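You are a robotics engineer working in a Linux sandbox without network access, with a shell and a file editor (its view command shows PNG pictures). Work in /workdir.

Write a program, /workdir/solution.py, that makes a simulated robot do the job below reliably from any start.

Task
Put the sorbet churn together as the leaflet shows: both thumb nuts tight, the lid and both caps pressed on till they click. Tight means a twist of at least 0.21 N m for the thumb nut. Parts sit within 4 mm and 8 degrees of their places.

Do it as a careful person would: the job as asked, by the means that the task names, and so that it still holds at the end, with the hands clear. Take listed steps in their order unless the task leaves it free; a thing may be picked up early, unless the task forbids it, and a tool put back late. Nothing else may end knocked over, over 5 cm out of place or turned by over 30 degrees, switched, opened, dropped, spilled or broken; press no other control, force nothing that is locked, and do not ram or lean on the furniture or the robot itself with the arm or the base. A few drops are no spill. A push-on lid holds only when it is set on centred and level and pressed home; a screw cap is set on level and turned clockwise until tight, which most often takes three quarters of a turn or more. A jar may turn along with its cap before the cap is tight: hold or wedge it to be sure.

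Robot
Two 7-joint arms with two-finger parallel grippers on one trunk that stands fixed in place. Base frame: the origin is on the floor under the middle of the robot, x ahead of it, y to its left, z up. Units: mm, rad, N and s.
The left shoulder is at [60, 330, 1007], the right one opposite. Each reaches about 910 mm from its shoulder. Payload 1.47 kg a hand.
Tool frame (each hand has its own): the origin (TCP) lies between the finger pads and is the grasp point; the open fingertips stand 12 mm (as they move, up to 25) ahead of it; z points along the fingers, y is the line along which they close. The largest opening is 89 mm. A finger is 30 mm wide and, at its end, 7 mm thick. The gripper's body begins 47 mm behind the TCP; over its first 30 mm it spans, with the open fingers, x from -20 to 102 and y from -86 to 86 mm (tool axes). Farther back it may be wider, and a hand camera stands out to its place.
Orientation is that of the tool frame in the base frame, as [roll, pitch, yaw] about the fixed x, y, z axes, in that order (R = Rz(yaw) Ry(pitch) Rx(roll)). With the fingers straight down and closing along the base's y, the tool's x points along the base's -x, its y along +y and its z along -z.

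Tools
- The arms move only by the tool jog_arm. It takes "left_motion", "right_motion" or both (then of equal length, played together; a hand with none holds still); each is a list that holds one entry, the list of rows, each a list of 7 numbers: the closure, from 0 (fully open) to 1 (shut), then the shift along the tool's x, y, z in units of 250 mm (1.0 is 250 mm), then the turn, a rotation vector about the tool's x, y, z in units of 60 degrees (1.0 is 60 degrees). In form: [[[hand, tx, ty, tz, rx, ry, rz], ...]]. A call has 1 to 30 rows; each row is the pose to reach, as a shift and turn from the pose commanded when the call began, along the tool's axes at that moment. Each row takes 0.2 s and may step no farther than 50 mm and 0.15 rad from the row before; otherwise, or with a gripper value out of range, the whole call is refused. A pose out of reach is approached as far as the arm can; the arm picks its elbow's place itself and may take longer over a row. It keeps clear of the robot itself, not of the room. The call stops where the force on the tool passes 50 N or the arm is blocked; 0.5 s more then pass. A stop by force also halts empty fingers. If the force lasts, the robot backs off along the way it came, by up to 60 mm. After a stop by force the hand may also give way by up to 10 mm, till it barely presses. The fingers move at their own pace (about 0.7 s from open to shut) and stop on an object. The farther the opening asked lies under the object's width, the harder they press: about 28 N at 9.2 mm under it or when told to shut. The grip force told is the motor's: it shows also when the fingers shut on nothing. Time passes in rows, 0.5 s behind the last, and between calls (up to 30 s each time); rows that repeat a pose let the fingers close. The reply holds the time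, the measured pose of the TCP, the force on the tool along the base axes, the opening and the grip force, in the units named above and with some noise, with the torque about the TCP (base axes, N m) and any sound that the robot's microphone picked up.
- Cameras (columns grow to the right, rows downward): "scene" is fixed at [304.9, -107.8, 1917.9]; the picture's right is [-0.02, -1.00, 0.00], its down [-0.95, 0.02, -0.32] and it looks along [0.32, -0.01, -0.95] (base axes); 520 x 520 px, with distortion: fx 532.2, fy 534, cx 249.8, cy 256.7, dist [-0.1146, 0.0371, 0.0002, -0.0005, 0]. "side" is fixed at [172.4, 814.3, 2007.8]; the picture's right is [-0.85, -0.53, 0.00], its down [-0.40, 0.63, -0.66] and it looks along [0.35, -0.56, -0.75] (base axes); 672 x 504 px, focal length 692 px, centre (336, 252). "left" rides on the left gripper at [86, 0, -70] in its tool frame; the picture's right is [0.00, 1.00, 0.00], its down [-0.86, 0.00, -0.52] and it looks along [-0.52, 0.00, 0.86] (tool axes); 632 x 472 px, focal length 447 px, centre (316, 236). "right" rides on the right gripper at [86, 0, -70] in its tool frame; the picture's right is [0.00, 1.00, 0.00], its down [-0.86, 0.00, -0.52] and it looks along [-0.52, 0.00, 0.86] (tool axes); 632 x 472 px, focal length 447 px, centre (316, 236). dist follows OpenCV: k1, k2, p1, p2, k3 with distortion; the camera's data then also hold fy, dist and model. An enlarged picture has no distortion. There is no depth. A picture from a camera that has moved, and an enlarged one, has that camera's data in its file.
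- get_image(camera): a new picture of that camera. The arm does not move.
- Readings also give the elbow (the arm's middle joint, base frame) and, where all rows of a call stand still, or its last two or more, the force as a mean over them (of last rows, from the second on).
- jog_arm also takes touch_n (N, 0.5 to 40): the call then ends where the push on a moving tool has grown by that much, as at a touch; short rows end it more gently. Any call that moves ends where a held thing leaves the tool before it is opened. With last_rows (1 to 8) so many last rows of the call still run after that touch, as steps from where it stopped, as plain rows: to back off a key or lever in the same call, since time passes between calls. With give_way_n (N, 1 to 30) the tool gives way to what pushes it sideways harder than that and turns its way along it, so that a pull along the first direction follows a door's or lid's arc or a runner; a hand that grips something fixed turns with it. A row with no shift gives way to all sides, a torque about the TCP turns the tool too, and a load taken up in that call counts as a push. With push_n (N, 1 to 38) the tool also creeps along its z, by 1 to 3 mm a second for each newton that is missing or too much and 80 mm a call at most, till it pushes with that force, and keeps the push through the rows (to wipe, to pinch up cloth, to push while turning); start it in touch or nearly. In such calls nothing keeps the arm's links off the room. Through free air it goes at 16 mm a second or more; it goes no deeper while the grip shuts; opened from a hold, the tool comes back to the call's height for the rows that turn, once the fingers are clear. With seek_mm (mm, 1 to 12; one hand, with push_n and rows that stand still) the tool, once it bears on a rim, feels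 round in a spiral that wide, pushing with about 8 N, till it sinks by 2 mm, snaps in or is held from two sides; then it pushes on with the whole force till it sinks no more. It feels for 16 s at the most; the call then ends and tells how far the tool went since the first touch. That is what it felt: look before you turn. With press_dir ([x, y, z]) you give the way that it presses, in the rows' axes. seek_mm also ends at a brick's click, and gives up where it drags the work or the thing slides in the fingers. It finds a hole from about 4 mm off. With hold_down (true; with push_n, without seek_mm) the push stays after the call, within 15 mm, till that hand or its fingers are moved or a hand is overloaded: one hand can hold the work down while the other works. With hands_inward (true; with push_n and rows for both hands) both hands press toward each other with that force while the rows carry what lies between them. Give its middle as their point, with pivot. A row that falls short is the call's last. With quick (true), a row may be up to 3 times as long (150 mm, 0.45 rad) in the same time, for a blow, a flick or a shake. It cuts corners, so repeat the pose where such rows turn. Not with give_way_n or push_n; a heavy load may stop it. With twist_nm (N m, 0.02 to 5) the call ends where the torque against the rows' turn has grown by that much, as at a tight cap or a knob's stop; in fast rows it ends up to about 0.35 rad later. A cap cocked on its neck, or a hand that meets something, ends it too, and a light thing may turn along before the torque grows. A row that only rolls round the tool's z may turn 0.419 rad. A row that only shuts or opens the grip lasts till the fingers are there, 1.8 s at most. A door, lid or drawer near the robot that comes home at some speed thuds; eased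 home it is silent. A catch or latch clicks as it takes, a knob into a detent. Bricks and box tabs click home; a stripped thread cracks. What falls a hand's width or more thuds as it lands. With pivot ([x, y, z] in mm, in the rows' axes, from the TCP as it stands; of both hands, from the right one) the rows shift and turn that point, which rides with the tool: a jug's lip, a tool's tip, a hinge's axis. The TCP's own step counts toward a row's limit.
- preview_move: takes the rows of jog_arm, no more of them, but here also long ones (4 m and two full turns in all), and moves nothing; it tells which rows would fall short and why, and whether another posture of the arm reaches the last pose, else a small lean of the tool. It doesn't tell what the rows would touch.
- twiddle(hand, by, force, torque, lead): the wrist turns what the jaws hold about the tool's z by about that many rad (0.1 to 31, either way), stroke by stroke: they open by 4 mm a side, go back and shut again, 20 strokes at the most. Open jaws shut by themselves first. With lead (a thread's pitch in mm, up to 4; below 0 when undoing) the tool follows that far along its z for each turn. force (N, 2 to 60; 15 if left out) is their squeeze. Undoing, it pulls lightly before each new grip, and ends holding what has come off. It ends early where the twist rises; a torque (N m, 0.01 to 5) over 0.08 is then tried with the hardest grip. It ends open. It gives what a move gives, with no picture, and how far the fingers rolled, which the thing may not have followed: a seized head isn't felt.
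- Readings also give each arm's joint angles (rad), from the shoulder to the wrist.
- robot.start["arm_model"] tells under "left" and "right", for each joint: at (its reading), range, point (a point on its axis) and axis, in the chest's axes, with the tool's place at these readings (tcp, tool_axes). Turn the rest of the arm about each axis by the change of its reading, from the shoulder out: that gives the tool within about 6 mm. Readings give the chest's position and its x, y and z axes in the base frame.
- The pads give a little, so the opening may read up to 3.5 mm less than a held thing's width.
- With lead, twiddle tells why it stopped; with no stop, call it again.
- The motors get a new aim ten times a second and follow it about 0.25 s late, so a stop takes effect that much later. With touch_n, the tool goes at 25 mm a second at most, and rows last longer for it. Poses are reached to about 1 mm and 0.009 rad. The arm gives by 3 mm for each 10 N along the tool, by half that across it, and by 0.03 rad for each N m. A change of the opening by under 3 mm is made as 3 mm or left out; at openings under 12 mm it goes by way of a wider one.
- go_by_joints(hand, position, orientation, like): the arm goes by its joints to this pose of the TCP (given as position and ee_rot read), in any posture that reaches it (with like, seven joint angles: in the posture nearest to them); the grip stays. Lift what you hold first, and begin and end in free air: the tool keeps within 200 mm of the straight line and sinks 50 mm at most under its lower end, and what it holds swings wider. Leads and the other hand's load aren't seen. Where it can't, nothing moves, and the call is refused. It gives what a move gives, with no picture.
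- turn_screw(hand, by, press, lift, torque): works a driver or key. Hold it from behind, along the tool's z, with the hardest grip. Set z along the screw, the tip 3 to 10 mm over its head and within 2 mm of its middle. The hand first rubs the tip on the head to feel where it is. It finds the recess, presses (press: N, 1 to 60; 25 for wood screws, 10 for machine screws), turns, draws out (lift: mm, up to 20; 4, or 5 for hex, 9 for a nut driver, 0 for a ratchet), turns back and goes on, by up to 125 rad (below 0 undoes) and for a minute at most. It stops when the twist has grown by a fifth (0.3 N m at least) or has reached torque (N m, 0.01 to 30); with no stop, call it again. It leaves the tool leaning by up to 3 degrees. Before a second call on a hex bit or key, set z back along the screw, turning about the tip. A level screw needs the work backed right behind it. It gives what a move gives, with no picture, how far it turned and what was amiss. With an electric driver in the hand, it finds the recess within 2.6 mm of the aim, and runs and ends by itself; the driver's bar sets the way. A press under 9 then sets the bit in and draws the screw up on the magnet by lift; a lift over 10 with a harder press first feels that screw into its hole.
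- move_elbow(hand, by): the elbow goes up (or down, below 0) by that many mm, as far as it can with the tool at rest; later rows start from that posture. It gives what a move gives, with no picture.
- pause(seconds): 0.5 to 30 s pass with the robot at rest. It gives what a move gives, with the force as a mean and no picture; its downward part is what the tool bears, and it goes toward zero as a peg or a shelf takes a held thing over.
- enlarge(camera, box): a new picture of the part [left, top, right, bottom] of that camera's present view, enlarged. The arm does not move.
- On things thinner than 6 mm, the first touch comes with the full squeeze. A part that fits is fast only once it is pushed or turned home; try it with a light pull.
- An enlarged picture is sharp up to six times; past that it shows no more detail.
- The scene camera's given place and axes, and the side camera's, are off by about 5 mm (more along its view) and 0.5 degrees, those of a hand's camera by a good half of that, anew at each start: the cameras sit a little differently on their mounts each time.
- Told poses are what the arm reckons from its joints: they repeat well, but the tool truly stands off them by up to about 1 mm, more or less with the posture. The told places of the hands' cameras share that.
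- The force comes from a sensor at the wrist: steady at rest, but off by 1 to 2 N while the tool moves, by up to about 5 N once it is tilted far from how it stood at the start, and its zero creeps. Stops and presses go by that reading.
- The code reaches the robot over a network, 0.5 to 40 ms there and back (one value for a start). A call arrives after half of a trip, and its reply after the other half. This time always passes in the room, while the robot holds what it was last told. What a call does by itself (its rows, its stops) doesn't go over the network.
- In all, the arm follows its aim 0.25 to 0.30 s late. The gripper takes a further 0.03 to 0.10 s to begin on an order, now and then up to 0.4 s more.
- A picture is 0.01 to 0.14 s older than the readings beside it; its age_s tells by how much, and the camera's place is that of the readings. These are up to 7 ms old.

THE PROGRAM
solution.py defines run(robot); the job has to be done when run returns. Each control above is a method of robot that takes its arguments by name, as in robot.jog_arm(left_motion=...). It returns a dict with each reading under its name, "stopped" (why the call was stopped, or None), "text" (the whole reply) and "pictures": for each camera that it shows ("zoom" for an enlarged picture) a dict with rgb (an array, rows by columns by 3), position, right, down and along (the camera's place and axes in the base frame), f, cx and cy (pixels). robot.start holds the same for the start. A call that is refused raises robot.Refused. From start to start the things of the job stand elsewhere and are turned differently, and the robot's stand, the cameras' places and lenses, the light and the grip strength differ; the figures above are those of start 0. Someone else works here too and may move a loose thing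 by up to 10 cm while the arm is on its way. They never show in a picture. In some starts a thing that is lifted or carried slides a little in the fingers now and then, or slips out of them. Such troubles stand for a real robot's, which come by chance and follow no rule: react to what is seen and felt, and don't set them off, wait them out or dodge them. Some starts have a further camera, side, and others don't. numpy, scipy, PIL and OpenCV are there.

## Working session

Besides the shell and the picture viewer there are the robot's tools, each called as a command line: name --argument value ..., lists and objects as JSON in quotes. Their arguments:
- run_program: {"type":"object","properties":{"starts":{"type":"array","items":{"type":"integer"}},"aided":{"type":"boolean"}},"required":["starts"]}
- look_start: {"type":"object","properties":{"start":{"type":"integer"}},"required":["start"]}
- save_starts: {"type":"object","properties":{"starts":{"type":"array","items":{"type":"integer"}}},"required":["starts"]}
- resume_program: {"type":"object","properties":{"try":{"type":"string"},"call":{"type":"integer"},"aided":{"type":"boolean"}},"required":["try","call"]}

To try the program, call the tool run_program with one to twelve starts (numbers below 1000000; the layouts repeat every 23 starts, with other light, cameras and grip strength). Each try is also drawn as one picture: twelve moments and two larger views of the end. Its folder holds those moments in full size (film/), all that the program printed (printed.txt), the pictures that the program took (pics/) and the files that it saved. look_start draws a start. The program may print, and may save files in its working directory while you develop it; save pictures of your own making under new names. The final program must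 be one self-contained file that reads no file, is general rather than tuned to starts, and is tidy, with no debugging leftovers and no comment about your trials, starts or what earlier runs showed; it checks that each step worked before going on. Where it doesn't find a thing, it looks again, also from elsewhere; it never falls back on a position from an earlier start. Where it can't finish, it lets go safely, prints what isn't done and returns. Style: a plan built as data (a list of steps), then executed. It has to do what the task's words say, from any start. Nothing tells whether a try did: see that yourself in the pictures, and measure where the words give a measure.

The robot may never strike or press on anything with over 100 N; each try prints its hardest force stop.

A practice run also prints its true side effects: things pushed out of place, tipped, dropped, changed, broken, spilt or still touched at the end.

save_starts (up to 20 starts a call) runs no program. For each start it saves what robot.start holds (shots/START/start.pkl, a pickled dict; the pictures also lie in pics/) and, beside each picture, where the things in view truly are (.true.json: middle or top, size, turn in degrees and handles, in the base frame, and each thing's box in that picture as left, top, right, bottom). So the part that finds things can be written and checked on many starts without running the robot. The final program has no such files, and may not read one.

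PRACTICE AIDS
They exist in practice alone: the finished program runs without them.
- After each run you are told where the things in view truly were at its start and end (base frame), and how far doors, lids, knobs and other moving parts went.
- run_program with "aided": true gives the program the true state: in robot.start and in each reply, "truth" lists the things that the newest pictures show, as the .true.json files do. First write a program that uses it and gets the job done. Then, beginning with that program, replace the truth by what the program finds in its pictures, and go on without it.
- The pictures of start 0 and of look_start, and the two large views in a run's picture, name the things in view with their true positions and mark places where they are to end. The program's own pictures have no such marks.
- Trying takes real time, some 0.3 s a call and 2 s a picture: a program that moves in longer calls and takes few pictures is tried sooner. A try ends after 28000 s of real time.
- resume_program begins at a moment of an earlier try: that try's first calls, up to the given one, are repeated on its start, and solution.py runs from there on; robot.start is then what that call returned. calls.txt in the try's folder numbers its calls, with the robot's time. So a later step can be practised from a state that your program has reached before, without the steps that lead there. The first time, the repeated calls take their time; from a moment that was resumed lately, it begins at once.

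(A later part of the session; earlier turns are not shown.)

```bash
cd /workdir/dev; sed -n 1,360p p7_job.py
```

```text
# --------------------------------------------------------------------- job

CLEAR_HEIGHT = TABLE + 178       # over every loose part
BAR_TOP = 144.0
PITCH = 1.25
TIGHT = 0.28                     # N m as read, well over the 0.21 asked for

# Ways in which a load may be off in the jaws: the first guesses (ahead, up, swung), and the spread
# round each (ahead, aside, up, and turned about these lines).
GRIPPED = [(ahead, 0, 0) for ahead in (0, 2, -2)], (1.5, 0.3, 0.08, 0.3, 0.3, 1.5)
HELD = [(0, 0, swing) for swing in (0, 2, -2, 5, -5, 9, -9)], (0.7, 0.1, 0.1, 0.3, 1.2, 0.6)
SLID = [(0, -slid, swing) for slid in (0, 4, 8) for swing in (0, 6, -6, 14, -14)], (0.7, 0.1, 2, 0.3, 2.5, 0.6)
JOLTED = (list(itertools.product((0, 4, -4, 8, -8), (0, -4, -8, -12), (0, 7, -7, 15, -15, 25, -25, 40, -40))),
          (1.5, 0.1, 2, 0.3, 3, 0.6))

# Where a load that bears on an edge is tried next, from where it was aimed.
HOPS = [vec(0, 0, 0), *ring_of(1.2, 0), *ring_of(2.3, 0, 10)]


@dataclass
class Fit:
    """How a part goes on: its seat in the frame of the part `on`, and the points, each in the
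    frame of the part that guides it there, that its foot passes on the way down."""
    kind: Kind
    on: Kind
    seat: tuple
    gates: list
    yaws: tuple = (0,)
    back: float = 25.0           # how far the hand stands back from the first gate to see it
    slack: float = 6.0           # stopped no higher than this over its seat, it is in
    peg: float = 0.0             # the radius of the stud or pin whose end is just under the first gate
    droop: float = 0.0           # how it settles about its y once it is let go
    click: bool = False


class Job:
    def __init__(self, robot):
        self.robot = robot
        self.hands = [Hand(robot, "left"), Hand(robot, "right")]
        self.bench = Bench()
        self.planner = Planner(self.bench, self.hands)
        self.calibrated_at = None

    # Moving about

    def room(self, hand, poses):
        skin = hand.skin()
        return min(self.bench.berth(apply(pose, skin)) for pose in poses)

    def travel(self, hand, goal, alone=True):
        """Takes the tool to the goal: up over the things, across, and down with care."""
        for other in self.hands:
            if alone and other is not hand:
                self.park(other)
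        hand.reset()
        goal = hand.within_reach(goal)
        direct = hand.between(hand.pose, goal, 10)
        low = min(self.lowest(hand, pose) for pose in direct) < TABLE + 12
        if low or apart(hand.pose, goal) > 45 or self.room(hand, direct) < 6:
            for height in np.arange(max(hand.pose[2, 3], goal[2, 3]), 1200, 15):
                top, over = (hand.within_reach(shifted(pose, (height - pose[2, 3]) * UP)) for pose in (hand.pose, goal))
                bridge = [top] + hand.between(top, over, 20)
                if min(self.lowest(hand, top), self.lowest(hand, over)) >= CLEAR_HEIGHT and self.room(hand, bridge) > 15:
                    break
            else:
                raise Trouble("there is no free way for the hand")
            if top[2, 3] > hand.pose[2, 3] + 2:
                hand.go(top, 30)
            hand.raise_elbow()
            hand.follow([hand.within_reach(pose) for pose in hand.between(hand.aim, over, 35)])
            hand.reset()
        if self.lowest(hand, goal) >= CLEAR_HEIGHT and self.room(hand, [goal]) > 15:
            hand.go(goal, 25)
        elif not hand.go(goal, 8, touch_n=8):
            raise Trouble("the hand touched something on its way")
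        if np.abs(gap_to(goal, hand.pose)).max() > 8:
            raise Trouble("the arm fell short")

    @staticmethod
    def lowest(hand, pose):
        return apply(pose, hand.skin())[:, 2].min()

    def park(self, hand):
        if not hand.resting:
            hand.reset()
            if self.lowest(hand, hand.pose) < CLEAR_HEIGHT + 90:
                hand.go(hand.within_reach(shifted(hand.pose, (CLEAR_HEIGHT + 90 - self.lowest(hand, hand.pose)) * UP)))
            hand.rest()

    # Looking

    def look(self, hand):
        view = hand.look([solid for other in self.hands if other is not hand for solid in other.solids()])
        if hand.load:
            self.find_in_grip(hand, view)
        self.bench.review(view)
        return view

    def find_in_grip(self, hand, view, case=None):
        """Sets right where the load sits between the jaws; a load that has slid mostly shows in their opening."""
        kind, others, former = self.bench.model(hand.load.kind), self.bench.around(hand.load), hand.pose @ hand.held
        pinch = upright(*apply(hand.pose, (0, 0, fingertip(hand.width) - 6)), yaw_of(hand.pose))

        def fits(starts, spread, costs):
            for ahead, up, swing in starts:
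                start = nudged(frame(), vec(ahead, 0, up, 0, swing, 0)) @ inverse(pinch) @ former
                sight = Sight(view, kind.shape, lambda x, start=start: pinch @ nudged(frame(), x) @ start, others)
                pose = sight.place(adjust([sight], spread, np.geomspace(2.5, 0.5, 5)))
                yield likeness(view, kind, pose, others) - np.abs(gap_to(pose, former)) @ costs, pose

        chosen = case or (SLID if abs(hand.width - hand.load_width) > 0.15 else HELD)
        swing_cost = 0.004 if chosen is SLID else 0.002 + 0.3 / kind.top
        finds = [(max(0.45, likeness(view, kind, former, others) + 0.04 * (case is None)), former),
                 *fits(*chosen, (0.015, 0.015, 0.004, swing_cost, swing_cost, 0))]
        if case is None and max(score for score, _ in finds) < 0.55:
            finds += [(score - 0.15, pose) for score, pose in fits(*JOLTED, (0.002, 0.002, 0.003, 0.002, 0.002, 0))]
        pose = max(finds, key=lambda find: find[0])[1]
        hand.held, hand.load_width = inverse(hand.pose) @ pose, hand.width
        self.bench.put(hand.load, pose)

    def look_down(self, point, height=370):
        """A picture from straight over the point, by the hand on that side."""
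        hand = self.hands[int(point[1] < self.bench.tub.position[1] if self.bench.tub.score else point[1] < 0)]
        poses = [camera_on(vec(*point[:2], TABLE), height, 0, lean) for lean in (PLUMB, 24, 16, 8)]
        self.travel(hand, next((pose for pose in poses if hand.bend(pose) > 22), poses[-1]))
        return self.look(hand)

    def look_over(self, kinds):
        """Seeks these kinds in the pictures of the fixed cameras."""
        for hand in self.hands:
            self.park(hand)
        for camera in ("scene", "side"):
            wanted = [kind for kind in self.bench.missing() if kind in kinds]
            if wanted and camera in self.robot.start["pictures"]:
                view = View(self.robot.get_image(camera=camera)["pictures"][camera])
                for kind in wanted:
                    self.bench.seek(view, kind, rough=True)

    def look_for(self, kind, point):
        """Seeks a thing round that point. What looks like it fallen over is viewed from both its ends."""
        view = self.look_down(point)
        self.bench.seek(view, kind)
        finds = [find for fallen in FALLEN if fallen.part is kind and self.bench.doubtful(kind)
                 for find in self.bench.finds_in(view, fallen) if find.score > SURE]
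        finds, seen = sorted(finds, key=lambda find: -find.score), []
        for find in finds:
            fresh = len(seen) < 3 and all(apart(find.pose, pose) > 25 for pose in seen)
            if fresh and self.bench.place_for(find):
                seen.append(find.pose)
                views = [self.look_down(end) for end in apply(find.pose, [(90, 0, 0), (-90, 0, 0)])]
                if self.bench.examine([view, *views], find):
                    self.bench.offer(find)

    def hunt(self, kind, everywhere):
        """Looks for the missing things of that kind where they were last, from afar, and then all over the table."""
        things = [thing for thing in self.bench.things if thing.kind.part is kind]
        last = [thing.position for thing in things if not thing.score and thing.pose is not None]
        sweep = grid((620, 820), (self.bench.sides[0] + 200, self.bench.sides[1] - 150), TABLE, 190)
        for point in [*last, None, *sweep[:len(sweep) * everywhere]]:
            if kind in self.bench.missing():
                if point is None:
                    self.look_over([kind])
                else:
                    self.look_for(kind, point)
            for thing in things:
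                if thing.score and thing.rough:
                    self.look_for(kind, thing.position)

    def find(self, kind):
        """The things of that kind that are still to be fitted."""
        for _ in range(2):
            for state in ("perched", "loose"):
                things = [thing for thing in self.bench.known(kind) if thing.state == state and not thing.rough]
                if things:
                    return things
            self.hunt(kind, everywhere=True)
        raise Trouble(f"no {kind.name} is to be seen")

    def find_all(self):
        self.look_over(self.bench.missing())
        if self.bench.known(TRAY):
            span = self.bench.outline()[:, 0, 1]
            self.bench.sides = min(span.min() - 85, -500), max(span.max() + 120, 500)
        if not self.bench.tub.score:
            self.find(TUB)

    def calibrate_cameras(self):
        """Finds how each hand's camera sits on its mount, from pictures of the tub."""
        tub = self.bench.tub
        if self.calibrated_at is not None and np.abs(gap_to(tub.pose, self.calibrated_at)).max() < 15:
            return
        for hand in self.hands:
            views = []
            for turn in (0, -50, -100, 50, 100):
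                poses = [camera_on(tub.position + 90 * UP, distance, hand.azimuth(tub.pose) + turn, lean)
                         for lean in (22, 31, 12, 38, 2, -12) for distance in (260, 310)]
                poses = [pose for pose in poses if hand.strain(pose) < 25 and self.lowest(hand, pose) > CLEAR_HEIGHT]
                if poses:
                    self.travel(hand, poses[0])
                    views.append(hand.look())
            for start in (pose for view in views for pose, _ in self.bench.search_near(view, tub, 30)[:2]):
                mount, pose, score = calibrate(views, start)
                if score > SURE:
                    break
            else:
                tub.forget()
                self.look_over([TUB])
                raise Trouble("the tub is not where it was seen")
            hand.lens = hand.lens @ mount
            self.bench.put(tub, pose)
            tub.score, tub.rough = score, False
        self.calibrated_at = tub.pose

    def survey(self):
        """Looks from near at all things whose places are in doubt."""
        views = []
        for thing in sorted(self.bench.known(), key=lambda thing: thing.kind is not TRAY):
            if thing.score and thing.kind is not LEAFLET and (thing.rough or thing.kind is TRAY and thing.score < 0.85):
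                views.append(self.look_down(thing.position + (15, 0, 0)))
        for kind in (TRAY, *PARTS):
            for view in views:
                if self.bench.doubtful(kind):
                    self.bench.seek(view, kind)
                    self.bench.review(view)
        for kind in PARTS:
            self.hunt(kind, everywhere=False)
        if not self.bench.known(RACK):
            self.bench.things += [Thing(RACK, pack.pose, 1.0, "fixed", False) for pack in self.bench.known(PACK)]

    # Taking and setting down

    def grab(self, kind, goals, lift):
        """Shuts the jaws on a thing of that kind, in a way that suits the goals."""
        grasp = None
        for _ in range(8):
            things = [thing for thing in self.find(kind.part) if thing.kind is kind]
            if not things:
                raise Trouble(f"the {kind.name} has tumbled")
            former, grasp = grasp, self.planner.grasp(things, goals(), lift, grasp)
            if grasp is None:
                return None
            hand = grasp.hand
            off = np.abs(gap_to(shifted(grasp.pose, grasp.rise * UP), hand.pose))
            if former is not None and off.max() < 6:
                break
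            near = former is not None and off[:2].max() < 30
            self.travel(hand, shifted(grasp.pose, (grasp.rise + (0 if near else 95)) * UP))
            hand.set_jaws(grasp.opening)
            view = self.look(hand)
            if not grasp.thing.score:
                self.bench.seek(view, kind.part)
        else:
            raise Trouble(f"the {kind.name} is seen somewhere else each time")
        hand.set_jaws(grasp.opening)
        hand.reset()
        hand.descend(grasp.pose, (grasp.rise - 6, grasp.rise - 14, 0))
        if hand.pose[2, 3] > grasp.pose[2, 3] + 2.5:
            grasp.thing.misses += (grasp,)
            raise Trouble(f"the fingers met something beside the {kind.name}")
        miss = (inverse(hand.pose) @ grasp.pose)[:3, 3] * (1, 0, 1)
        hand.set_jaws(0)
        if not -4 < hand.width - grasp.grip.width < 2.5 + grasp.grip.spare:
            hand.set_jaws(grasp.opening)
            grasp.thing.misses += (grasp,)
            grasp.thing.forget()
            raise Trouble(f"the jaws did not close on the {kind.name}")
        hand.load, hand.held, hand.load_width = grasp.thing, shifted(grasp.held, miss), hand.width
        hand.load.state = "held"
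        self.find_in_grip(hand, hand.look(), GRIPPED)
        return hand

    def pick(self, kind, goals, lift):
        """Lifts a thing of that kind; one that can't be taken straight to a goal is first stood elsewhere."""
        hand = self.grab(kind, goals, lift)
        if hand is None:
            thing = next(thing for thing in self.find(kind.part) if thing.kind is kind)
            spots = self.planner.staging_spots(thing, goals(), lift)
            hand = self.grab(kind, lambda: spots, 30) if spots else None
            if hand is not None:
                hand.shift(30 * UP, 10)
                self.set_down(hand, spots)
                hand = self.grab(kind, goals, lift)
        if hand is None:
            raise Trouble(f"the {kind.name} can't be gripped where it stands")
        hand.shift(30 * UP, 10)
        return hand

    def release(self, hand, state):
        """Opens the jaws and lifts them clear."""
        thing = hand.load
        self.bench.put(thing, hand.pose @ hand.held)
        thing.state, hand.load = state, None
        hand.set_jaws(hand.width + 2 * (RELEASE_GAP + thing.kind.grips[0].spare) + 1)
        top = apply(thing.pose, thing.kind.shape.skin)[:, 2].max()
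        hand.go(hand.within_reach(shifted(hand.aim, (top + 35 - self.lowest(hand, hand.pose)) * UP)), 15)
        hand.reset()

    def set_down(self, hand, spots):
        """Stands the load on one of the spots."""
        thing = hand.load
        for _ in range(2):
            spot, _ = self.planner.setting(hand, thing, hand.width, hand.held, spots, 30)
            if spot is None:
                raise Trouble(f"there is no free spot for the {thing.kind.name}")
            held = hand.held
            self.travel(hand, shifted(spot @ inverse(held), 25 * UP))
            self.look(hand)
            if np.abs(gap_to(hand.held, held)).max() < 2:
                break
        idle = hand.force
        hand.shift(-40 * UP, 2, touch_n=4)
        hand.relieve(idle)
        self.release(hand, "loose")
        thing.pose, thing.askew = spot, False

    def stand_up(self, thing):
        """Takes a fallen part with the hand leaning one way, and sets it upright leaning the other way."""
        goals = self.planner.upendings(thing)
        hand = self.pick(thing.kind, lambda: goals, 30)
        load = hand.load
        self.set_down(hand, goals)
        load.forget()
        self.look_for(load.kind, load.position)

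    def draw_tub(self):
        """Slides the tub to where each hand reaches the post on its side."""
        tub = self.find(TUB)[0]
        for _ in range(3):
            spot = self.planner.tub_spot()
            if spot is None:
                break
            hand = self.grab(TUB, lambda: [slide(tub.pose, spot)[-1]], 0)
            if hand is None:
                raise Trouble("the tub can't be gripped")
            way = [pose @ inverse(hand.held) for pose in slide(tub.pose, spot)]
            hand.follow([shifted(pose, 1.5 * UP) for pose in way] + [way[-1]])
            self.release(hand, "loose")
            self.bench.put(tub, upright(*tub.position[:2], TABLE, yaw_of(tub.pose)))
            self.look_down(tub.position)
            if apart(self.find(TUB)[0].pose, spot) < 8:
                break
        if not self.bench.riders(TUB):
            tub.pose = min(TUB.alike(tub.pose), key=lambda pose: abs(wrap(yaw_of(pose) - 90)))

    # Fitting

    def seats(self, fit):
        self.find(TUB)
        base = self.bench.fitted(fit.on).pose
        return [alike for yaw in fit.yaws for alike in fit.kind.alike(base @ upright(*fit.seat, yaw))]

    def gates(self, fit, seat):
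        return [frame(apply(self.bench.fitted(guide).pose, point), seat[:3, :3]) for guide, point in fit.gates]

    def fit_part(self, fit):
        self.reclaim(fit)
        self.survey()
        if self.planner.post_strain(self.find(TUB)[0].pose) > 25 and BAR not in (part.kind for part in self.bench.churn()):
```

```bash
cd /workdir/dev; sed -n 361,700p p7_job.py
```

```text
            self.draw_tub()
        for thing in self.find(fit.kind):
            if thing.kind.standing:
                self.stand_up(thing)
        seat = self.seats(fit)[0]
        lift = (self.gates(fit, seat)[0] - seat)[2, 3] + 15
        hand = self.pick(fit.kind, lambda: self.seats(fit), lift)
        for _ in range(2):
            seat = self.take_aim(hand, fit, lift)
            if self.insert(hand, fit, seat):
                break
            if not hand.go(hand.within_reach(shifted(seat @ inverse(hand.held), lift * UP)), 3, touch_n=6):
                hand.shift(-2 * UP, 2)
                self.release(hand, "perched")
                raise Trouble(f"the {fit.kind.name} sticks on its way in")
        else:
            raise Trouble(f"the {fit.kind.name} does not go in")
        part = hand.load
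        self.release(hand, "fitted")
        seat = seat @ frame(rotation=spin((0, fit.droop, 0)))
        part.pose = frame((*part.position[:2], seat[2, 3]), seat[:3, :3])
        for look in (lambda: self.look(hand), lambda: self.look_down(part.position + (20, 0, 0), 400)):
            if self.bench.refit_part(look(), part, [seat]):
                return
        part.forget()
        raise Trouble(f"the {part.kind.name} is not in its seat")

    def reclaim(self, fit):
        """Looks whether a part that was lost near its seat has dropped into it."""
        for part in self.bench.things:
            if part.kind is fit.kind and not part.score and part.pose is not None \
                    and apart(part.pose, self.seats(fit)[0]) < 70:
                view, others = self.look_down(self.seats(fit)[0][:3, 3] + (20, 0, 0), 400), self.bench.solids()
                finds = [refine(view, fit.kind, shifted(seat, height * UP), others, (1, 1, 2, 1, 1, 10), 3.0)
                         for seat in self.seats(fit)[::1 if fit.kind.period else 24] for height in (0, 4, 8)]
                pose, score = max(finds, key=lambda find: find[1])
                if score > SURE:
                    part.pose, part.score, part.state, part.rough = pose, score, "perched", False

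    def viewpoint(self, hand, fit, gate):
        """A pose of the tool near the gate in which neither the fingers nor the load hide the peg under it."""
        over, options = shifted(gate, 15 * UP) @ inverse(hand.held), []
        peg = gate[:3, 3] + np.vstack([ring_of(fit.peg + 2, -3), ring_of(fit.peg + 2, -12)])
        steps = itertools.product((0, 12, 25, -25), (0, 18, -18, 34, -34, 50, -50)) if fit.peg else [(0, 0)]
        for back, aside in steps:
            stand, rise = shifted(over, aside * over[:3, 1] - (fit.back + back) * toward(yaw_of(over))), 0
            way = hand.between(stand, over, 12) + [stand]
            while any(self.room(hand, [shifted(pose, (rise - slid) * UP) for pose in way]) < 5 for slid in (0, 10)):
                rise += 5
            stand = shifted(stand, rise * UP)
            cost = 30 * hand.blind(stand, peg).mean() + math.hypot(back, aside, rise) / 10
            options.append((cost + min(hand.strain(stand), AWKWARD) / 3, stand))
        return min(options, key=lambda option: option[0])[1]

    def take_aim(self, hand, fit, lift):
        """Looks at the load and its place in one picture; gives the seat to go for."""
        for _ in range(4):
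            held = hand.held
            seat, _ = self.planner.setting(hand, hand.load, hand.width, held, self.seats(fit), lift)
            if seat is None:
                raise Trouble(f"the {fit.kind.name} can't be brought to its place")
            self.travel(hand, self.viewpoint(hand, fit, self.gates(fit, seat)[0]))
            view = self.look(hand)
            if not self.bench.tub.score:
                self.bench.seek(view, TUB)
                continue
            for guide in dict.fromkeys([guide for guide, _ in fit.gates] + [fit.on]):
                if guide is not TUB:
                    self.bench.refit_part(view, self.bench.fitted(guide))
            if fit.peg:
                guide, top = self.bench.fitted(fit.gates[0][0]), self.gates(fit, seat)[0][:3, 3] - 3 * UP
                self.bench.put(guide, shifted(guide.pose, find_peg(view, fit.peg, top, self.bench.solids([guide]))))
            before, seat = seat, min(self.seats(fit), key=lambda pose: np.abs(gap_to(pose, seat)).max())
            if max(np.abs(gap_to(seat, before)).max(), np.abs(gap_to(hand.held, held)).max()) < 8:
                return seat
        raise Trouble(f"the {fit.kind.name} or its seat is seen somewhere else each time")

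    def insert(self, hand, fit, seat):
        """Brings the load down through the gates to its seat; tells whether it got there."""
        gates, tool = self.gates(fit, seat), inverse(hand.held)
        hand.reset()
        hand.heard = ""
        hand.go(shifted(gates[0] @ tool, max(12.0, self.height_over(hand, gates[0])) * UP), 10)
        idle = hand.force
        hand.descend(gates[0] @ tool, (8, 4))
        for gate in gates:
            if self.height_over(hand, gate) > 0.5 and not self.sink(hand, nudged(gate @ tool, hand.trim), gate, idle):
                return False
        beyond = shifted(hand.aim, -(self.height_over(hand, seat) + 7) * seat[:3, 2])
        if not self.sink(hand, beyond, seat, idle, fit.slack):
            return False
        for newtons in (12, 18, 24) if fit.click else ():
            hand.press(newtons)
            if "snap" in hand.heard:
                break
        hand.relieve(idle)
        return "snap" in hand.heard or not fit.click

    @staticmethod
    def height_over(hand, goal):
        return (hand.pose @ hand.held - goal)[2, 3]

    def sink(self, hand, aim, goal, idle, slack=1.5):
        """Lowers the tool toward its aim, easing the load past edges; tells whether it reached the goal."""
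        def there():
            return self.height_over(hand, goal) < slack or "snap" in hand.heard

        hand.follow(hand.between(hand.aim, aim, 2.0), touch_n=5)
        hops, edge = list(np.diff(HOPS, axis=0)), math.inf
        while not there():
            if self.height_over(hand, goal) < edge - 2:
                held = hand.held
                self.find_in_grip(hand, hand.look())
                if np.abs(gap_to(hand.held, held))[3:].max() > 10:
                    return False
                edge = self.height_over(hand, goal)
                if not there():
                    hand.press(8)
                    hand.relieve(idle)
                if self.height_over(hand, goal) > edge - 1:
                    continue
            else:
                hand.relieve(idle)
                over = shifted(hand.aim, 2.5 * UP)
                if not hops or not hand.follow([over, over, shifted(over, hops.pop(0))], touch_n=6):
                    return False
            if not there():
                hand.shift((aim - hand.aim)[2, 3] * goal[:3, 2], 1.5, touch_n=4)
        return True

    # Nuts

    def nut_on(self, hand):
        """The nut on the post on that hand's side, or None."""
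        post = frame(post_of(self.bench.tub.pose, hand))
        return next((part for part in self.bench.churn() if part.kind is NUT and apart(part.pose, post) < 20), None)

    def straddle(self, hand, headings, lean, gap, alone=True):
        """Lowers the open jaws round the nut on that hand's side; gives the nut's height over the bar."""
        def tool(heading):
            return upright(*nut.position, heading + 90) @ hold_pose(NUT.grips[0], 0, 5.5, lean, 0)

        nut = self.nut_on(hand)
        if nut is None:
            raise Trouble("a thumb nut is missing from its post")
        heading = min(headings, key=lambda heading: hand.strain(tool(heading)) + headings.index(heading))
        for _ in range(2):
            self.travel(hand, shifted(tool(heading), 40 * UP), alone)
            hand.set_jaws(NUT.grips[0].width + 2 * gap)
            view = self.look(hand)
            post, others = post_of(self.bench.tub.pose, hand), self.bench.solids([nut])
            pose, score = max((refine(view, NUT, frame(post + height * UP), others, (1, 1, 2, 1, 1, 0.01), 2.5)
                               for height in BAR_TOP + np.arange(0, 13, 3)), key=lambda find: find[1])
            if score >= SEEN or not alone:
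                break
            self.look_down(post, 400)
            self.find(TUB)
        if score < 0.45:
            nut.forget()
            raise Trouble("the thumb nut is not on its post")
        nut.pose = frame(pose[:3, 3])
        hand.reset()
        hand.descend(tool(heading), (30, 22, 0))
        if hand.pose[2, 3] > tool(heading)[2, 3] + 3:
            raise Trouble("the fingers met the thumb nut")
        return pose[2, 3] - post[2] - BAR_TOP

    def mount_nut(self, side):
        """Sets a nut on its stud and spins it down until it bears on the bar."""
        hand, bore = self.hands[side], False
        tub = self.find(TUB)[0]
        if self.nut_on(hand) is None:
            x = apply(inverse(tub.pose), post_of(tub.pose, hand))[0]
            self.fit_part(Fit(NUT, TUB, (x, 0, 151.7), [(TUB, (x, 0, 159))], slack=2.3, peg=4.0))
        for _ in range(5):
            height = self.straddle(hand, [hand.azimuth(self.nut_on(hand).pose)], 0, 5)
            if bore and height < 3:
                return
            reply = hand.call("twiddle", hand=hand.name, by=20.0, force=8.0, torque=0.07, lead=PITCH)
            bore = "twist" in reply["text"]
            hand.opening = hand.width
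            hand.reset()
            hand.set_jaws(NUT.grips[0].width + 10)
            hand.shift(40 * UP, 15)
            hand.unwind()
        raise Trouble("the thumb nut does not run down")

    def twist(self, hand):
        """Turns the nut between the open jaws clockwise; tells whether it then bore the torque that is wanted."""
        start, firm = hand.aim, 0
        idle = np.mean([hand.call("pause", seconds=0.5)[f"{hand.name}_ft_torque"][2] for _ in range(4)])
        hand.set_jaws(0)
        for _ in range(24):
            hand.follow([nudged(hand.aim, vec(0, 0, 0, 0, 0, -4))])
            firm += hand.torque[2] - idle > TIGHT
            if firm == 3:
                break
        hand.set_jaws(NUT.grips[0].width + 10)
        hand.go(start)
        return firm == 3

    def tighten_nut(self, side):
        """Turns a nut tight while the other hand's open jaws keep the tub from turning along."""
        hand, helper = self.hands[side], self.hands[1 - side]
        tub = self.find(TUB)[0]
        outward = bearing(post_of(tub.pose, helper) - tub.position)
        self.straddle(helper, [outward + turn for turn in (0, 15, -15, 30, -30, 45, -45)], -10, 2)
        self.straddle(hand, [hand.azimuth(frame(post_of(tub.pose, hand))) + 40], 0, 5, alone=False)
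        if not any(self.twist(hand) for _ in range(3)):
            raise Trouble("the thumb nut does not get tight")
        for either in self.hands:
            either.shift(40 * UP, 15)

    def align_crank(self):
        """Swings the crank by its grip to lie along the bar, if it doesn't."""
        crank = self.bench.fitted(CRANK)
        for _ in range(3):
            seen = self.bench.refit_part(self.look_down(crank.position + (20, 0, 0), 420), crank)
            off = wrap(yaw_of(self.find(TUB)[0].pose) - yaw_of(crank.pose), 180)
            if not seen or abs(off) < 4.5:
                return
            pins = [apply(nudged(crank.pose, vec(0, 0, 0, 0, 0, turn)), (CRANK_THROW, 0, 9.5))
                    for turn in np.linspace(0, off, 12)]
            hold = hold_pose(HANDLE.grips[0], 90, 26, 12, 0)
            hand, yaw = min(itertools.product(self.hands, yaw_of(crank.pose) + off / 2 + vec(0, 180)),
                            key=lambda pair: pair[0].strain(upright(*pins[0], pair[1]) @ hold))
            way = [upright(*pin, yaw) @ hold for pin in pins]
            self.travel(hand, shifted(way[0], 45 * UP))
            hand.set_jaws(44)
            hand.reset()
            if not hand.descend(way[0], (35, 0)):
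                raise Trouble("the fingers met the wooden grip")
            hand.set_jaws(HANDLE.grips[0].width + 1.5)
            hand.follow([nudged(pose, hand.trim) for pose in way])
            hand.set_jaws(44)
            hand.shift(45 * UP, 15)
            self.bench.put(crank, nudged(crank.pose, vec(0, 0, 0, 0, 0, off)))

    # Trouble

    def recover(self):
        """Brings the hands back to rest, empty."""
        for hand in self.hands:
            hand.call("pause", seconds=1.5)
            hand.reset()
            if hand.load is self.bench.tub:
                self.release(hand, "loose")
            elif hand.load:
                self.set_down(hand, self.planner.free_spots(hand.load, hand))
            elif not hand.resting:
                hand.set_jaws(hand.width + 4)
        for hand in self.hands:
            self.park(hand)
        for thing in self.bench.known():
            thing.rough = thing.state == "loose"

    def finish(self):
        """Lowers any load until it is borne, lets go of it, and rests the hands."""
        for hand in self.hands:
            if hand.load:
                hand.reset()
                hand.shift((TABLE - self.lowest(hand, hand.pose)) * UP, 4, touch_n=4)
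                self.release(hand, "loose")
            self.park(hand)


def pack_fit(yaw):
    x, y, _ = SLOT * toward(yaw)
    return Fit(PACK, TUB, (x, y, 14), [(TUB, (x, y, 87))], (yaw + 90,), slack=20.0)


OVER_PADDLE = PADDLE, (0, 0, 156)
OVER_PIN = CRANK, (CRANK_THROW, 0, 59)

PLAN = [
    ("find the things", Job.find_all),
    ("calibrate the hand cameras", Job.calibrate_cameras),
    ("look at the parts", Job.survey),
    ("draw the tub within reach", Job.draw_tub),
    ("check the hand cameras", Job.calibrate_cameras),
    ("canister into the tub", Job.fit_part,
     Fit(CANISTER, TUB, (0, 0, 14), [(TUB, (0, 0, 87))], slack=12.0)),
    *((f"freezer pack {number} into its slot", Job.fit_part, pack_fit(yaw))
      for number, yaw in enumerate((45, 315, 135, 225), 1)),
    ("paddle into the canister", Job.fit_part,
     Fit(PADDLE, TUB, (0, 0, 18), [(CANISTER, (0, 0, 103))], slack=12.0)),
    ("lid pressed on", Job.fit_part,
     Fit(LID, TUB, (0, 0, 108), [OVER_PADDLE, (PADDLE, (0, 0, 141)), (CANISTER, (0, 0, 103))],
         back=58.0, click=True)),
    ("cross bar over the posts", Job.fit_part,
     Fit(BAR, TUB, (0, 0, 132), [OVER_PADDLE, (PADDLE, (0, 0, 142)), (TUB, (0, 0, 158))], peg=3.0)),
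    ("left thumb nut onto its stud", Job.mount_nut, 0),
    ("right thumb nut onto its stud", Job.mount_nut, 1),
    ("right thumb nut tight", Job.tighten_nut, 1),
    ("left thumb nut tight", Job.tighten_nut, 0),
    ("crank onto the paddle", Job.fit_part,
     Fit(CRANK, PADDLE, (0, 0, 128.5), [OVER_PADDLE, (PADDLE, (0, 0, 145.5))], (0, 180),
         slack=3.0, peg=3.0, droop=2.0)),
    ("red cap pressed onto the hub", Job.fit_part,
     Fit(HUB_CAP, TUB, (0, 0, 162), [OVER_PADDLE], peg=3.0, click=True)),
    ("wooden grip onto the pin", Job.fit_part,
     Fit(HANDLE, CRANK, (CRANK_THROW, 0, 9.5), [OVER_PIN], peg=4.9)),
    ("green cap pressed onto the pin", Job.fit_part,
     Fit(GRIP_CAP, CRANK, (CRANK_THROW, 0, 46.3), [OVER_PIN], peg=4.9, click=True)),
    ("crank along the bar", Job.align_crank),
    ("hands clear", Job.finish),
]


def succeeds(name, action, *arguments):
    try:
        action(*arguments)
        return True
    except Trouble as trouble:
        print(f"{name}: {trouble}")
        return False


def attempt(job, name, action, *arguments, tries=5):
    """Carries out one step, anew after each trouble; tells whether it is done."""
    for _ in range(tries):
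        if succeeds(name, action, job, *arguments):
            return True
        if not any(succeeds("backing off", job.recover) for _ in range(2)):
            succeeds("letting go", job.finish)
    return False


def run(robot):
    job = Job(robot)
    for number, step in enumerate(PLAN):
        if not attempt(job, *step):
            attempt(job, *PLAN[-1])
            print("Not done:", "; ".join(name for name, *_ in PLAN[number:-1] or PLAN[-1:]))
            return
    print("The churn is put together.")
```

```bash
cd /workdir; cat dev/hooks.py dev/hooks_t.py | cut -c1-200; sed -n 217,304p runs/028_start3/log.txt | grep -v "jog\|pause" | cut -c1-220 | head -50
```

```text
# ---- dev hooks (never part of the final program)
import pickle, time, traceback, copy
np.set_printoptions(precision=1,suppress=True,linewidth=200)
LOG=open('log.txt','w');NOW=[0.0,0,0];TRUTH=[[]];GF=[0];VIEWS=[];T0=time.time()
NAMES={'tub':'churn tub','canister':'steel canister','paddle':'churn paddle','lid':'canister lid','tray':'baking tray'}
def log(*a): print(f'{NOW[0]:5.0f} #{NOW[1]}',*a,file=LOG,flush=True)
def terr(kind,pose):
    tt=[x for x in TRUTH[0] if x['name']==NAMES.get(kind.name,kind.name)]
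    if not tt: return ''
    c=apply(pose,np.mean(kind.shape.bounds,axis=0) if kind.standing else (24.5 if kind is CRANK else 0,0,kind.top/2))
    x=min(tt,key=lambda x:np.linalg.norm(c-x['centre']))
    return f"err{c-x['centre']}"+(f" yaw{wrap(yaw_of(pose)-x['yaw'],kind.period):.1f}" if kind.period else '')+(f" T{x['tilt']}/{lean_of(pose):.0f}" if x['tilt'] else '')
class Spy:
    def __init__(s,robot): s.robot=robot;s.start=robot.start;s.Refused=robot.Refused
    def __getattr__(s,name):
        def f(**kw):
            r=getattr(s.robot,name)(**kw);NOW[1]+=1;NOW[2]+=name=='get_image';NOW[0]=r.get('time_s',NOW[0])
            GF[0]=max(r.get('left_grasp_force',0),r.get('right_grasp_force',0))
            if r.get('pictures') and 'truth' in r: TRUTH[0]=r['truth']
            ex=' | '.join(l for l in r['text'].split('\n') if l and not l.startswith(('left_','right_','time_s','chest','left joints','right joints','hardest','stops so')) and 'as was asked' not in l)
            if r.get('stopped') and 'as was asked' in r['stopped']:
                n='left' if 'left_motion' in kw else 'right';log('      touch',np.array(r[n+'_position']),np.array(r[n+'_ft_force']))
            if ex and name!='get_image': log('      <',name,ex[:330])
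            return r
        return f
def wrapm(cls,name,after):
    old=getattr(cls,name)
    def new(self,*a,**k):
        t=time.process_time();r=old(self,*a,**k);after(self,r,time.process_time()-t,*a,**k);return r
    setattr(cls,name,new)
def hp(p): return f'{p[:3,3]} h{yaw_of(p):.0f} t{math.degrees(math.asin(p[2,0])):.0f}'
def things(b,only=lambda t:True): return ' '.join(f"{t.kind.name[-5:]}:{t.score:.2f}{'r'*t.rough}"+(terr(t.kind,t.pose)[3:] if t.score else '') for t in b.things if t.kind is not RACK and only(t))
wrapm(Planner,'grasp',lambda s,r,dt,*a,**k:log('   plan',f'{dt:.1f}s',r and f"{r.hand.name} {hp(r.pose)} open{r.opening:.0f} at{vec(*r.grip.at)} margin{r.hand.margin(r.pose):.0f} berth{s.berth(r.hand,
wrapm(Planner,'tub_spot',lambda s,r,dt:log('   spot',f'{dt:.1f}s',hp(s.bench.tub.pose),'->',r is not None and (hp(r),round(s.post_strain(r),1))))
wrapm(Job,'find_all',lambda s,r,dt:log('   ',f'{dt:.0f}s',things(s.bench),s.bench.sides))
wrapm(Job,'survey',lambda s,r,dt:dt>.3 and log('   ',f'{dt:.0f}s',things(s.bench)))
wrapm(Job,'calibrate_cameras',lambda s,r,dt:log('   ',[gap_to(h.lens,LENS) for h in s.hands],things(s.bench,lambda t:t.kind is TUB)))
wrapm(Job,'grab',lambda s,r,dt,*a:r and log('   grabbed w',r.width,'f',r.force,r.joints))
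wrapm(Job,'straddle',lambda s,r,dt,h,*a,**k:log('   straddle',h.name,f'height {r:.1f}',hp(h.pose),h.force,terr(NUT,s.nut_on(h).pose)))
def nuts(job,h):
    r=job.robot.robot.get_image(camera=h.name);NOW[1]+=1;NOW[2]+=1
    return [(t['name'][-3:],t['yaw']) for t in r.get('truth',[]) if t['name'] in ('thumb nut','churn tub')]
wrapm(Job,'twist',lambda s,r,dt,h:(log(f'      TWIST {r}',' '.join(TQ)),TQ.clear()))
TQ=[];import sys
wrapm(Hand,'follow',lambda s,r,dt,p,**k:sys._getframe(2).f_code.co_name=='twist' and TQ.append(f'{s.torque[2]*100:.0f}/{s.width:.0f}'))
wrapm(Job,'sink',lambda s,r,dt,h,aim,goal,idle,*a:log('   sink',r,'off',(h.pose@h.held-goal)[:3,3],'f',h.force-idle))
wrapm(Job,'insert',lambda s,r,dt,h,fit,seat:log('   insert',r,'off',(h.pose@h.held-seat)[:3,3],hp(h.pose),'w',h.width))
wrapm(Hand,'press',lambda s,r,dt,n,**k:log('      press',n,k,s.pose[:3,3],s.force))
wrapm(Bench,'seek',lambda s,r,dt,v,kind,rough=False:NOW[0]>40 and log('      seek',f'{dt:.0f}s',things(s,lambda t:t.kind.part is kind)))
_refit=Bench.refit
def refit(s,view,thing,spread,reach,least=SEEN,guesses=()):
    before=thing.pose;r=_refit(s,view,thing,spread,reach,least,guesses);pose,score=thing.pose,thing.score*r
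    if thing.state=='fitted' or (thing is s.tub and (not r or np.abs(gap_to(pose,before)).max()>1)): log('      refit',thing.kind.name,f'{score:.2f}','by',gap_to(pose,before),terr(thing.kind,pose))
    return r
Bench.refit=refit
_peg=find_peg
def find_peg(*a):
    r=_peg(*a);log('      peg',r);return r
_fig=Job.find_in_grip
def fig(s,hand,view,*a):
    b=hand.held;state=snapshot(s);_fig(s,hand,view,*a);k=hand.load.kind;R=spin((0,0,yaw_of(hand.pose)))
    log('   in grip'+'0'*len(a),f'{likeness(view,k,hand.load.pose,s.bench.solids([hand.load])):.2f}','by',(gap_to(hand.pose@hand.held,hand.pose@b).reshape(2,3)@R).ravel(),terr(k,hand.load.pose))
    if sys._getframe(1).f_code.co_name!='look': VIEWS.append(dict(call=NOW[1],pic=NOW[2],hand=hand.name,pose=hand.pose,width=hand.width,before=state,after=snapshot(s),truth=TRUTH[0]))
Job.find_in_grip=fig
_look=Job.look
def look(s,hand):
    known=s.bench.known();state=snapshot(s);view=_look(s,hand)
    lost=[t.kind.name for t in known if not t.score]
    if lost: log('      LOST',lost)
    VIEWS.append(dict(call=NOW[1],pic=NOW[2],hand=hand.name,pose=hand.pose,width=hand.width,before=state,after=snapshot(s),truth=TRUTH[0]))
    return view
Job.look=look
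def kname(k): return k.name+(str(FALLEN.index(k)) if k.standing else '')
wrapm(Bench,'examine',lambda s,r,dt,v,f:log('      EXAMINE',f'{dt:.0f}s',kname(f.kind),f'{f.score:.2f}',r,[round(likeness(x,f.kind,f.pose,s.solids(s.rivals(f))),2) for x in v],f.position,f.askew,terr(
wrapm(Job,'set_down',lambda s,r,dt,h,spots:log('   set down',hp(h.pose),h.joints))
def snapshot(job):
    return dict(things=[(kname(t.kind),t.pose,t.score,t.state,t.rough,t.askew) for t in job.bench.things],sides=job.bench.sides,at=job.calibrated_at,
      hands=[(h.lens,h.opening,h.resting,job.bench.things.index(h.load) if h.load else None,h.held,h.load_width) for h in job.hands])
def restore(job,d):
    K={kname(k):k for k in PARTS+FALLEN+(TRAY,LEAFLET,RACK)};b=job.bench
    b.things[:]=[Thing(K[n],*r) for n,*r in d['things']];b.tub=b.things[0];b.sides=d['sides'];job.calibrated_at=d['at']
    for h,(h.lens,h.opening,h.resting,i,h.held,h.load_width) in zip(job.hands,d['hands']): h.load=None if i is None else b.things[i]
STATES={};_attempt=attempt
def attempt(job,name,action,*a,**k):
    STATES[NOW[1]]=(name,snapshot(job));log(name.upper(),f'(real {time.time()-T0:.0f}s cpu {time.process_time():.0f})');return _attempt(job,name,getattr(Job,action.__name__),*a,**k)
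_init=Trouble.__init__
def init(s,*a): _init(s,*a);log('   TROUBLE',*a)
Trouble.__init__=init
_run=run
RESUME=globals().get('RESUME')
def run(robot):
    try:
        if RESUME:
            name,d=pickle.load(open(f'/workdir/runs/{RESUME[0]}/dev.pkl','rb'))['states'][RESUME[1]] if isinstance(RESUME,tuple) else pickle.loads(RESUME)
            NOW[1]=CALL0;job=Job.__new__(Job);robot.start.setdefault('pictures',{}).update(scene=None);job.__init__(Spy(robot));restore(job,d)
            for step in PLAN[[p[0] for p in PLAN].index(name):]:
                if not attempt(job,*step): print('Not done',step[0]);break
        else: _run(Spy(robot))
    finally:
        log('END',f'(real {time.time()-T0:.0f}s cpu {time.process_time():.0f})');pickle.dump(dict(views=VIEWS,states=STATES),open('dev.pkl','wb'))

# ---- test plans
def drop(job,kind,share,tip):
    tub=job.bench.tub
    goals=lambda:kind.alike(upright(*tub.position[:2],900))
    hand=job.pick(kind,goals,10);thing=hand.load
    if True:
        seat,_=job.planner.setting(hand,thing,hand.width,hand.held,goals(),10)
        top=hand.within_reach(shifted(hand.pose,(CLEAR_HEIGHT+5-job.lowest(hand,hand.pose))*UP));hand.go(top,30)
        over=seat@inverse(hand.held);over[2,3]=top[2,3]
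        way=hand.between(hand.aim,hand.within_reach(over),40)[:30];k=int(len(way)*share);way=way[:k+3]
        rows=[vec(1-(hand.width+5)/OPEN if i>=k else 1,*s[:3,3]/250,*turn_of(s[:3,:3])/60).tolist() for i,s in enumerate(inverse(hand.aim)@p for p in way)]
        hand.load=None;hand.opening=hand.width+5
        hand.call('jog_arm',**{hand.name+'_motion':[rows]});hand.reset()
    thing.forget();thing.pose=upright(*(hand.pose@hand.held)[:3,3])
    job.recover();tell(job,kind,'DROPPED')
def tell(job,kind,word):
    for h in job.hands: job.park(h)
    job.robot.get_image(camera='scene')
    log(word,[(np.array(x['centre']),x['tilt']) for x in TRUTH[0] if x['name']==NAMES.get(kind.name,kind.name)])
def lay_plan(job,kind,seed):
    thing=job.find(kind)[0];P=job.planner;rng=np.random.default_rng(seed)
    turn=frame(rotation=spin((0,-(50 if kind is PACK else 76),0))@spin((0,0,-90)))
    turn=shifted(turn,(7-apply(turn,kind.shape.skin)[:,2].min())*UP)
    if kind is PACK: turn=shifted(turn,(46,0,4))
    if kind is CRANK: turn=shifted(turn,(25,26,0))
    spots=P.free_spots(replace(thing,kind=NUT if kind is not PACK else LID),job.hands[kind is PACK])
    return [s@turn for s in spots if rng.random()<.9]
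SHALLOW={NUT:[Grip(27.5,(8,))],HUB_CAP:[Grip(26,(6,))],GRIP_CAP:[Grip(21,(6,))],CRANK:[Grip(10,(32,),(CRANK_THROW,0))]}
def lay(job,kind,seed):
    job.survey();goals=lay_plan(job,kind,seed);old=kind.grips;kind.grips=SHALLOW.get(kind,old)
    LEANS.update(STEEP_LEANS)
    try:
        hand=job.grab(kind,lambda:goals,30)
        if hand is None: raise Trouble('cannot lay')
        hand.shift(30*UP,10);thing=hand.load;job.set_down(hand,goals);thing.forget();thing.pose=upright(*thing.position)
    finally:
        kind.grips=old
        for k in STEEP_LEANS: LEANS.pop(k)
    job.recover();tell(job,kind,'LAID')
def right_it(job,kind):
    job.survey()
    for thing in job.find(kind):
        if thing.kind.standing: job.stand_up(thing)
    tell(job,kind,'RIGHTED')
Job.drop=drop;Job.right_it=right_it;Job.lay=lay
_run2=run
def run(robot):
    global PLAN,attempt
    x=[t for t in robot.start['truth'] if t['name']=='churn tub'][0]['centre']
    rng=np.random.default_rng(int(x[0]));P=PLAN
    d=lambda k,tip,lo=.3,hi=.9:(f'drop {k.name}',Job.drop,k,rng.uniform(lo,hi),tip)
    l=lambda k:[(f'drop {k.name}',Job.lay,k,int(x[0])),(f'right {k.name}',Job.right_it,k)]
    if int(x[0])%2: PLAN=P[:3]+l(NUT)+l(GRIP_CAP)+l(CRANK)+[P[-1]]
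    else: PLAN=P[:4]+l(HUB_CAP)+l(HANDLE)+[P[5]]+l(PACK)+[P[-1]]
    _a=attempt
    def attempt(job,*a): _a(job,*a,tries=1 if a[0].startswith('drop') else 2);return True
    _run2(robot)
```

```bash
cd /workdir; sed -n 238,311p runs/028_start8/log.txt | grep -v "jog\|pause" | cut -c1-220 | head -50
```

```text
  826 #371       seek 1s b cap:0.55[-0.6 -0.9 -5.6] T84/0
  838 #379       EXAMINE 2s red hub cap4 0.79 True [0.93, 0.9, 0.53] [654.2 224.6 742.4] True err[-0.8 -0.5 -1.8] yaw-104.3 T84/9
  838 #379     103s tub:0.78[-0.7 -0.2  0.2] yaw-0.0 lid:0.95[0.3 0.3 0. ] s bar:0.75[0.2 0.3 0. ] yaw-0.1  pack:1.00[-0.   0.5  0. ] yaw-89.7 T90/0  pack:1.00[-0.7  0.6 -0.5] yaw1.9  pack:1.00[-1.3  1.3 -0.5] yaw1.5  pa
  838 #379    plan 1.8s None
  838 #379    plan 0.2s right [ 727.7 -394.1  772.7] h74 t18 open58 at[-12.   0.] margin63 berth10.0 score1.00 err[-0.   0.5  0. ] yaw-89.7 T90/0
  838 #379    plan 1.6s None
  838 #379    plan 0.8s None
  838 #379    plan 0.4s None
  838 #379    plan 0.5s None
  838 #379    plan 0.3s None
  838 #379    plan 0.9s None
  838 #379    plan 0.4s None
  838 #379    TROUBLE the freezer pack can't be gripped where it stands
  900 #406       refit tub 0.81 by [-0.8  1.3  0.1 -0.   0.   0.7] err[-1.2  1.  -0. ] yaw0.5
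  909 #412       refit tub 0.83 by [ 0.1 -1.4  0.1  0.   0.  -0.6] err[-1.1 -0.4  0.1] yaw-0.1
  909 #412       seek 1s tub:0.83[-1.1 -0.4  0.1] yaw-0.1
  909 #412       refit tub 0.83 by [ 0.5  4.3 -0.  -0.  -0.  -0.5] err[-0.6  4.   0.1] yaw-0.6
  909 #412       seek 1s tub:0.83[-0.6  4.   0.1] yaw-0.6
  909 #412       seek 3s tub:0.92[-0.4 -0.3 -0.1] yaw-0.2
  909 #412       seek 3s s bar:0.74[0.  0.8 0. ] yaw-0.1
  909 #412       refit tub 0.81 by [ 0.3  4.4  0.  -0.  -0.  -0.1] err[-0.1  4.1 -0.1] yaw-0.3
  909 #412       seek 1s s bar:0.72[0.  0.9 0. ] yaw-0.0
  909 #412       refit tub 0.00 by [0. 0. 0. 0. 0. 0.] err[-0.1  4.1 -0.1] yaw-0.3
  909 #412       seek 2s s bar:0.72[0.  0.9 0. ] yaw-0.0
  909 #412       refit tub 0.00 by [0. 0. 0. 0. 0. 0.] err[-0.1  4.1 -0.1] yaw-0.3
  909 #412       seek 1s s bar:0.72[0.  0.9 0. ] yaw-0.0
  909 #412       refit tub 0.81 by [-0.8  1.3  0.1 -0.   0.   0.7] err[-1.2  1.  -0. ] yaw0.5
  909 #412       seek 3s s bar:0.72[0.  0.9 0. ] yaw-0.0
  909 #412       refit tub 0.83 by [ 0.1 -1.4  0.1  0.   0.  -0.6] err[-1.1 -0.4  0.1] yaw-0.1
  909 #412       seek 7s addle:0.70[ 0.8  1.5 -0.5] yaw-0.6
  909 #412       refit tub 0.85 by [ 0.5  4.4 -0.  -0.  -0.  -0.5] err[-0.6  4.   0.1] yaw-0.6
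  909 #412       seek 7s addle:0.77[ 0.5  1.8 -0.5] yaw1.2
  909 #412       refit tub 0.00 by [0. 0. 0. 0. 0. 0.] err[-0.6  4.   0.1] yaw-0.6
  909 #412       seek 7s addle:0.77[ 0.5  1.8 -0.5] yaw1.3
  909 #412       refit tub 0.00 by [0. 0. 0. 0. 0. 0.] err[-0.6  4.   0.1] yaw-0.6
  909 #412       seek 1s b nut:0.92[0.1 0.3 0.5] b nut:0.80[0.4 0.4 0.5]
  909 #412       refit tub 0.81 by [ 0.3  4.4  0.  -0.  -0.  -0.1] err[-0.1  4.1  0. ] yaw-0.3
  909 #412       seek 0s b nut:0.92[0.1 0.3 0.5] b nut:0.80[0.4 0.4 0.5]
  909 #412       refit tub 0.00 by [0. 0. 0. 0. 0. 0.] err[-0.1  4.1  0. ] yaw-0.3
  909 #412       seek 0s b nut:0.92[0.1 0.3 0.5] b nut:0.80[0.4 0.4 0.5]
  909 #412       refit tub 0.00 by [0. 0. 0. 0. 0. 0.] err[-0.1  4.1  0. ] yaw-0.3
  909 #412       seek 0s b nut:0.92[0.1 0.3 0.5] b nut:0.80[0.4 0.4 0.5]
  909 #412       refit tub 0.81 by [-0.8  1.3  0.1 -0.   0.   0.7] err[-1.2  1.  -0. ] yaw0.5
  909 #412       seek 1s b nut:0.92[0.1 0.3 0.5] b nut:0.80[0.4 0.4 0.5]
  909 #412       refit tub 0.83 by [ 0.1 -1.4  0.1  0.   0.  -0.6] err[-1.1 -0.4  0.1] yaw-0.1
  909 #412     67s tub:0.83[-1.1 -0.4  0.1] yaw-0.1 lid:0.98[0.1 0.3 0. ] s bar:0.62[-0.2  0.4  0. ] yaw-0.1  pack:0.69[0.4 0.7 0. ] yaw-89.4 T90/0  pack:1.00[ 0.   0.6 -0.5] yaw0.7  pack:0.89[ 0.4  1.  -0.5] yaw1.9  pac
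  909 #412    plan 1.7s right [ 720.7 -420.9  772.7] h75 t18 open58 at[-40.   0.] margin64 berth10.0 score0.69 err[0.4 0.7 0. ] yaw-89.4 T90/0
  957 #419    plan 2.8s right [ 720.5 -420.4  772.7] h74 t18 open58 at[-40.   0.] margin64 berth10.0 score1.00 err[0.2 1.1 0. ] yaw-89.5 T90/0
  966 #423    plan 2.1s right [ 720.2 -420.3  772.7] h75 t18 open58 at[-40.   0.] margin64 berth10.0 score0.91 err[-0.1  1.3  0. ] yaw-89.5 T90/0
  977 #430    in grip0 0.69 by [ 0.3 -0.3  0.1 -0.  -0.1 -0.3] err[0.5 1.4 0.1] yaw-90.0 T90/0
```

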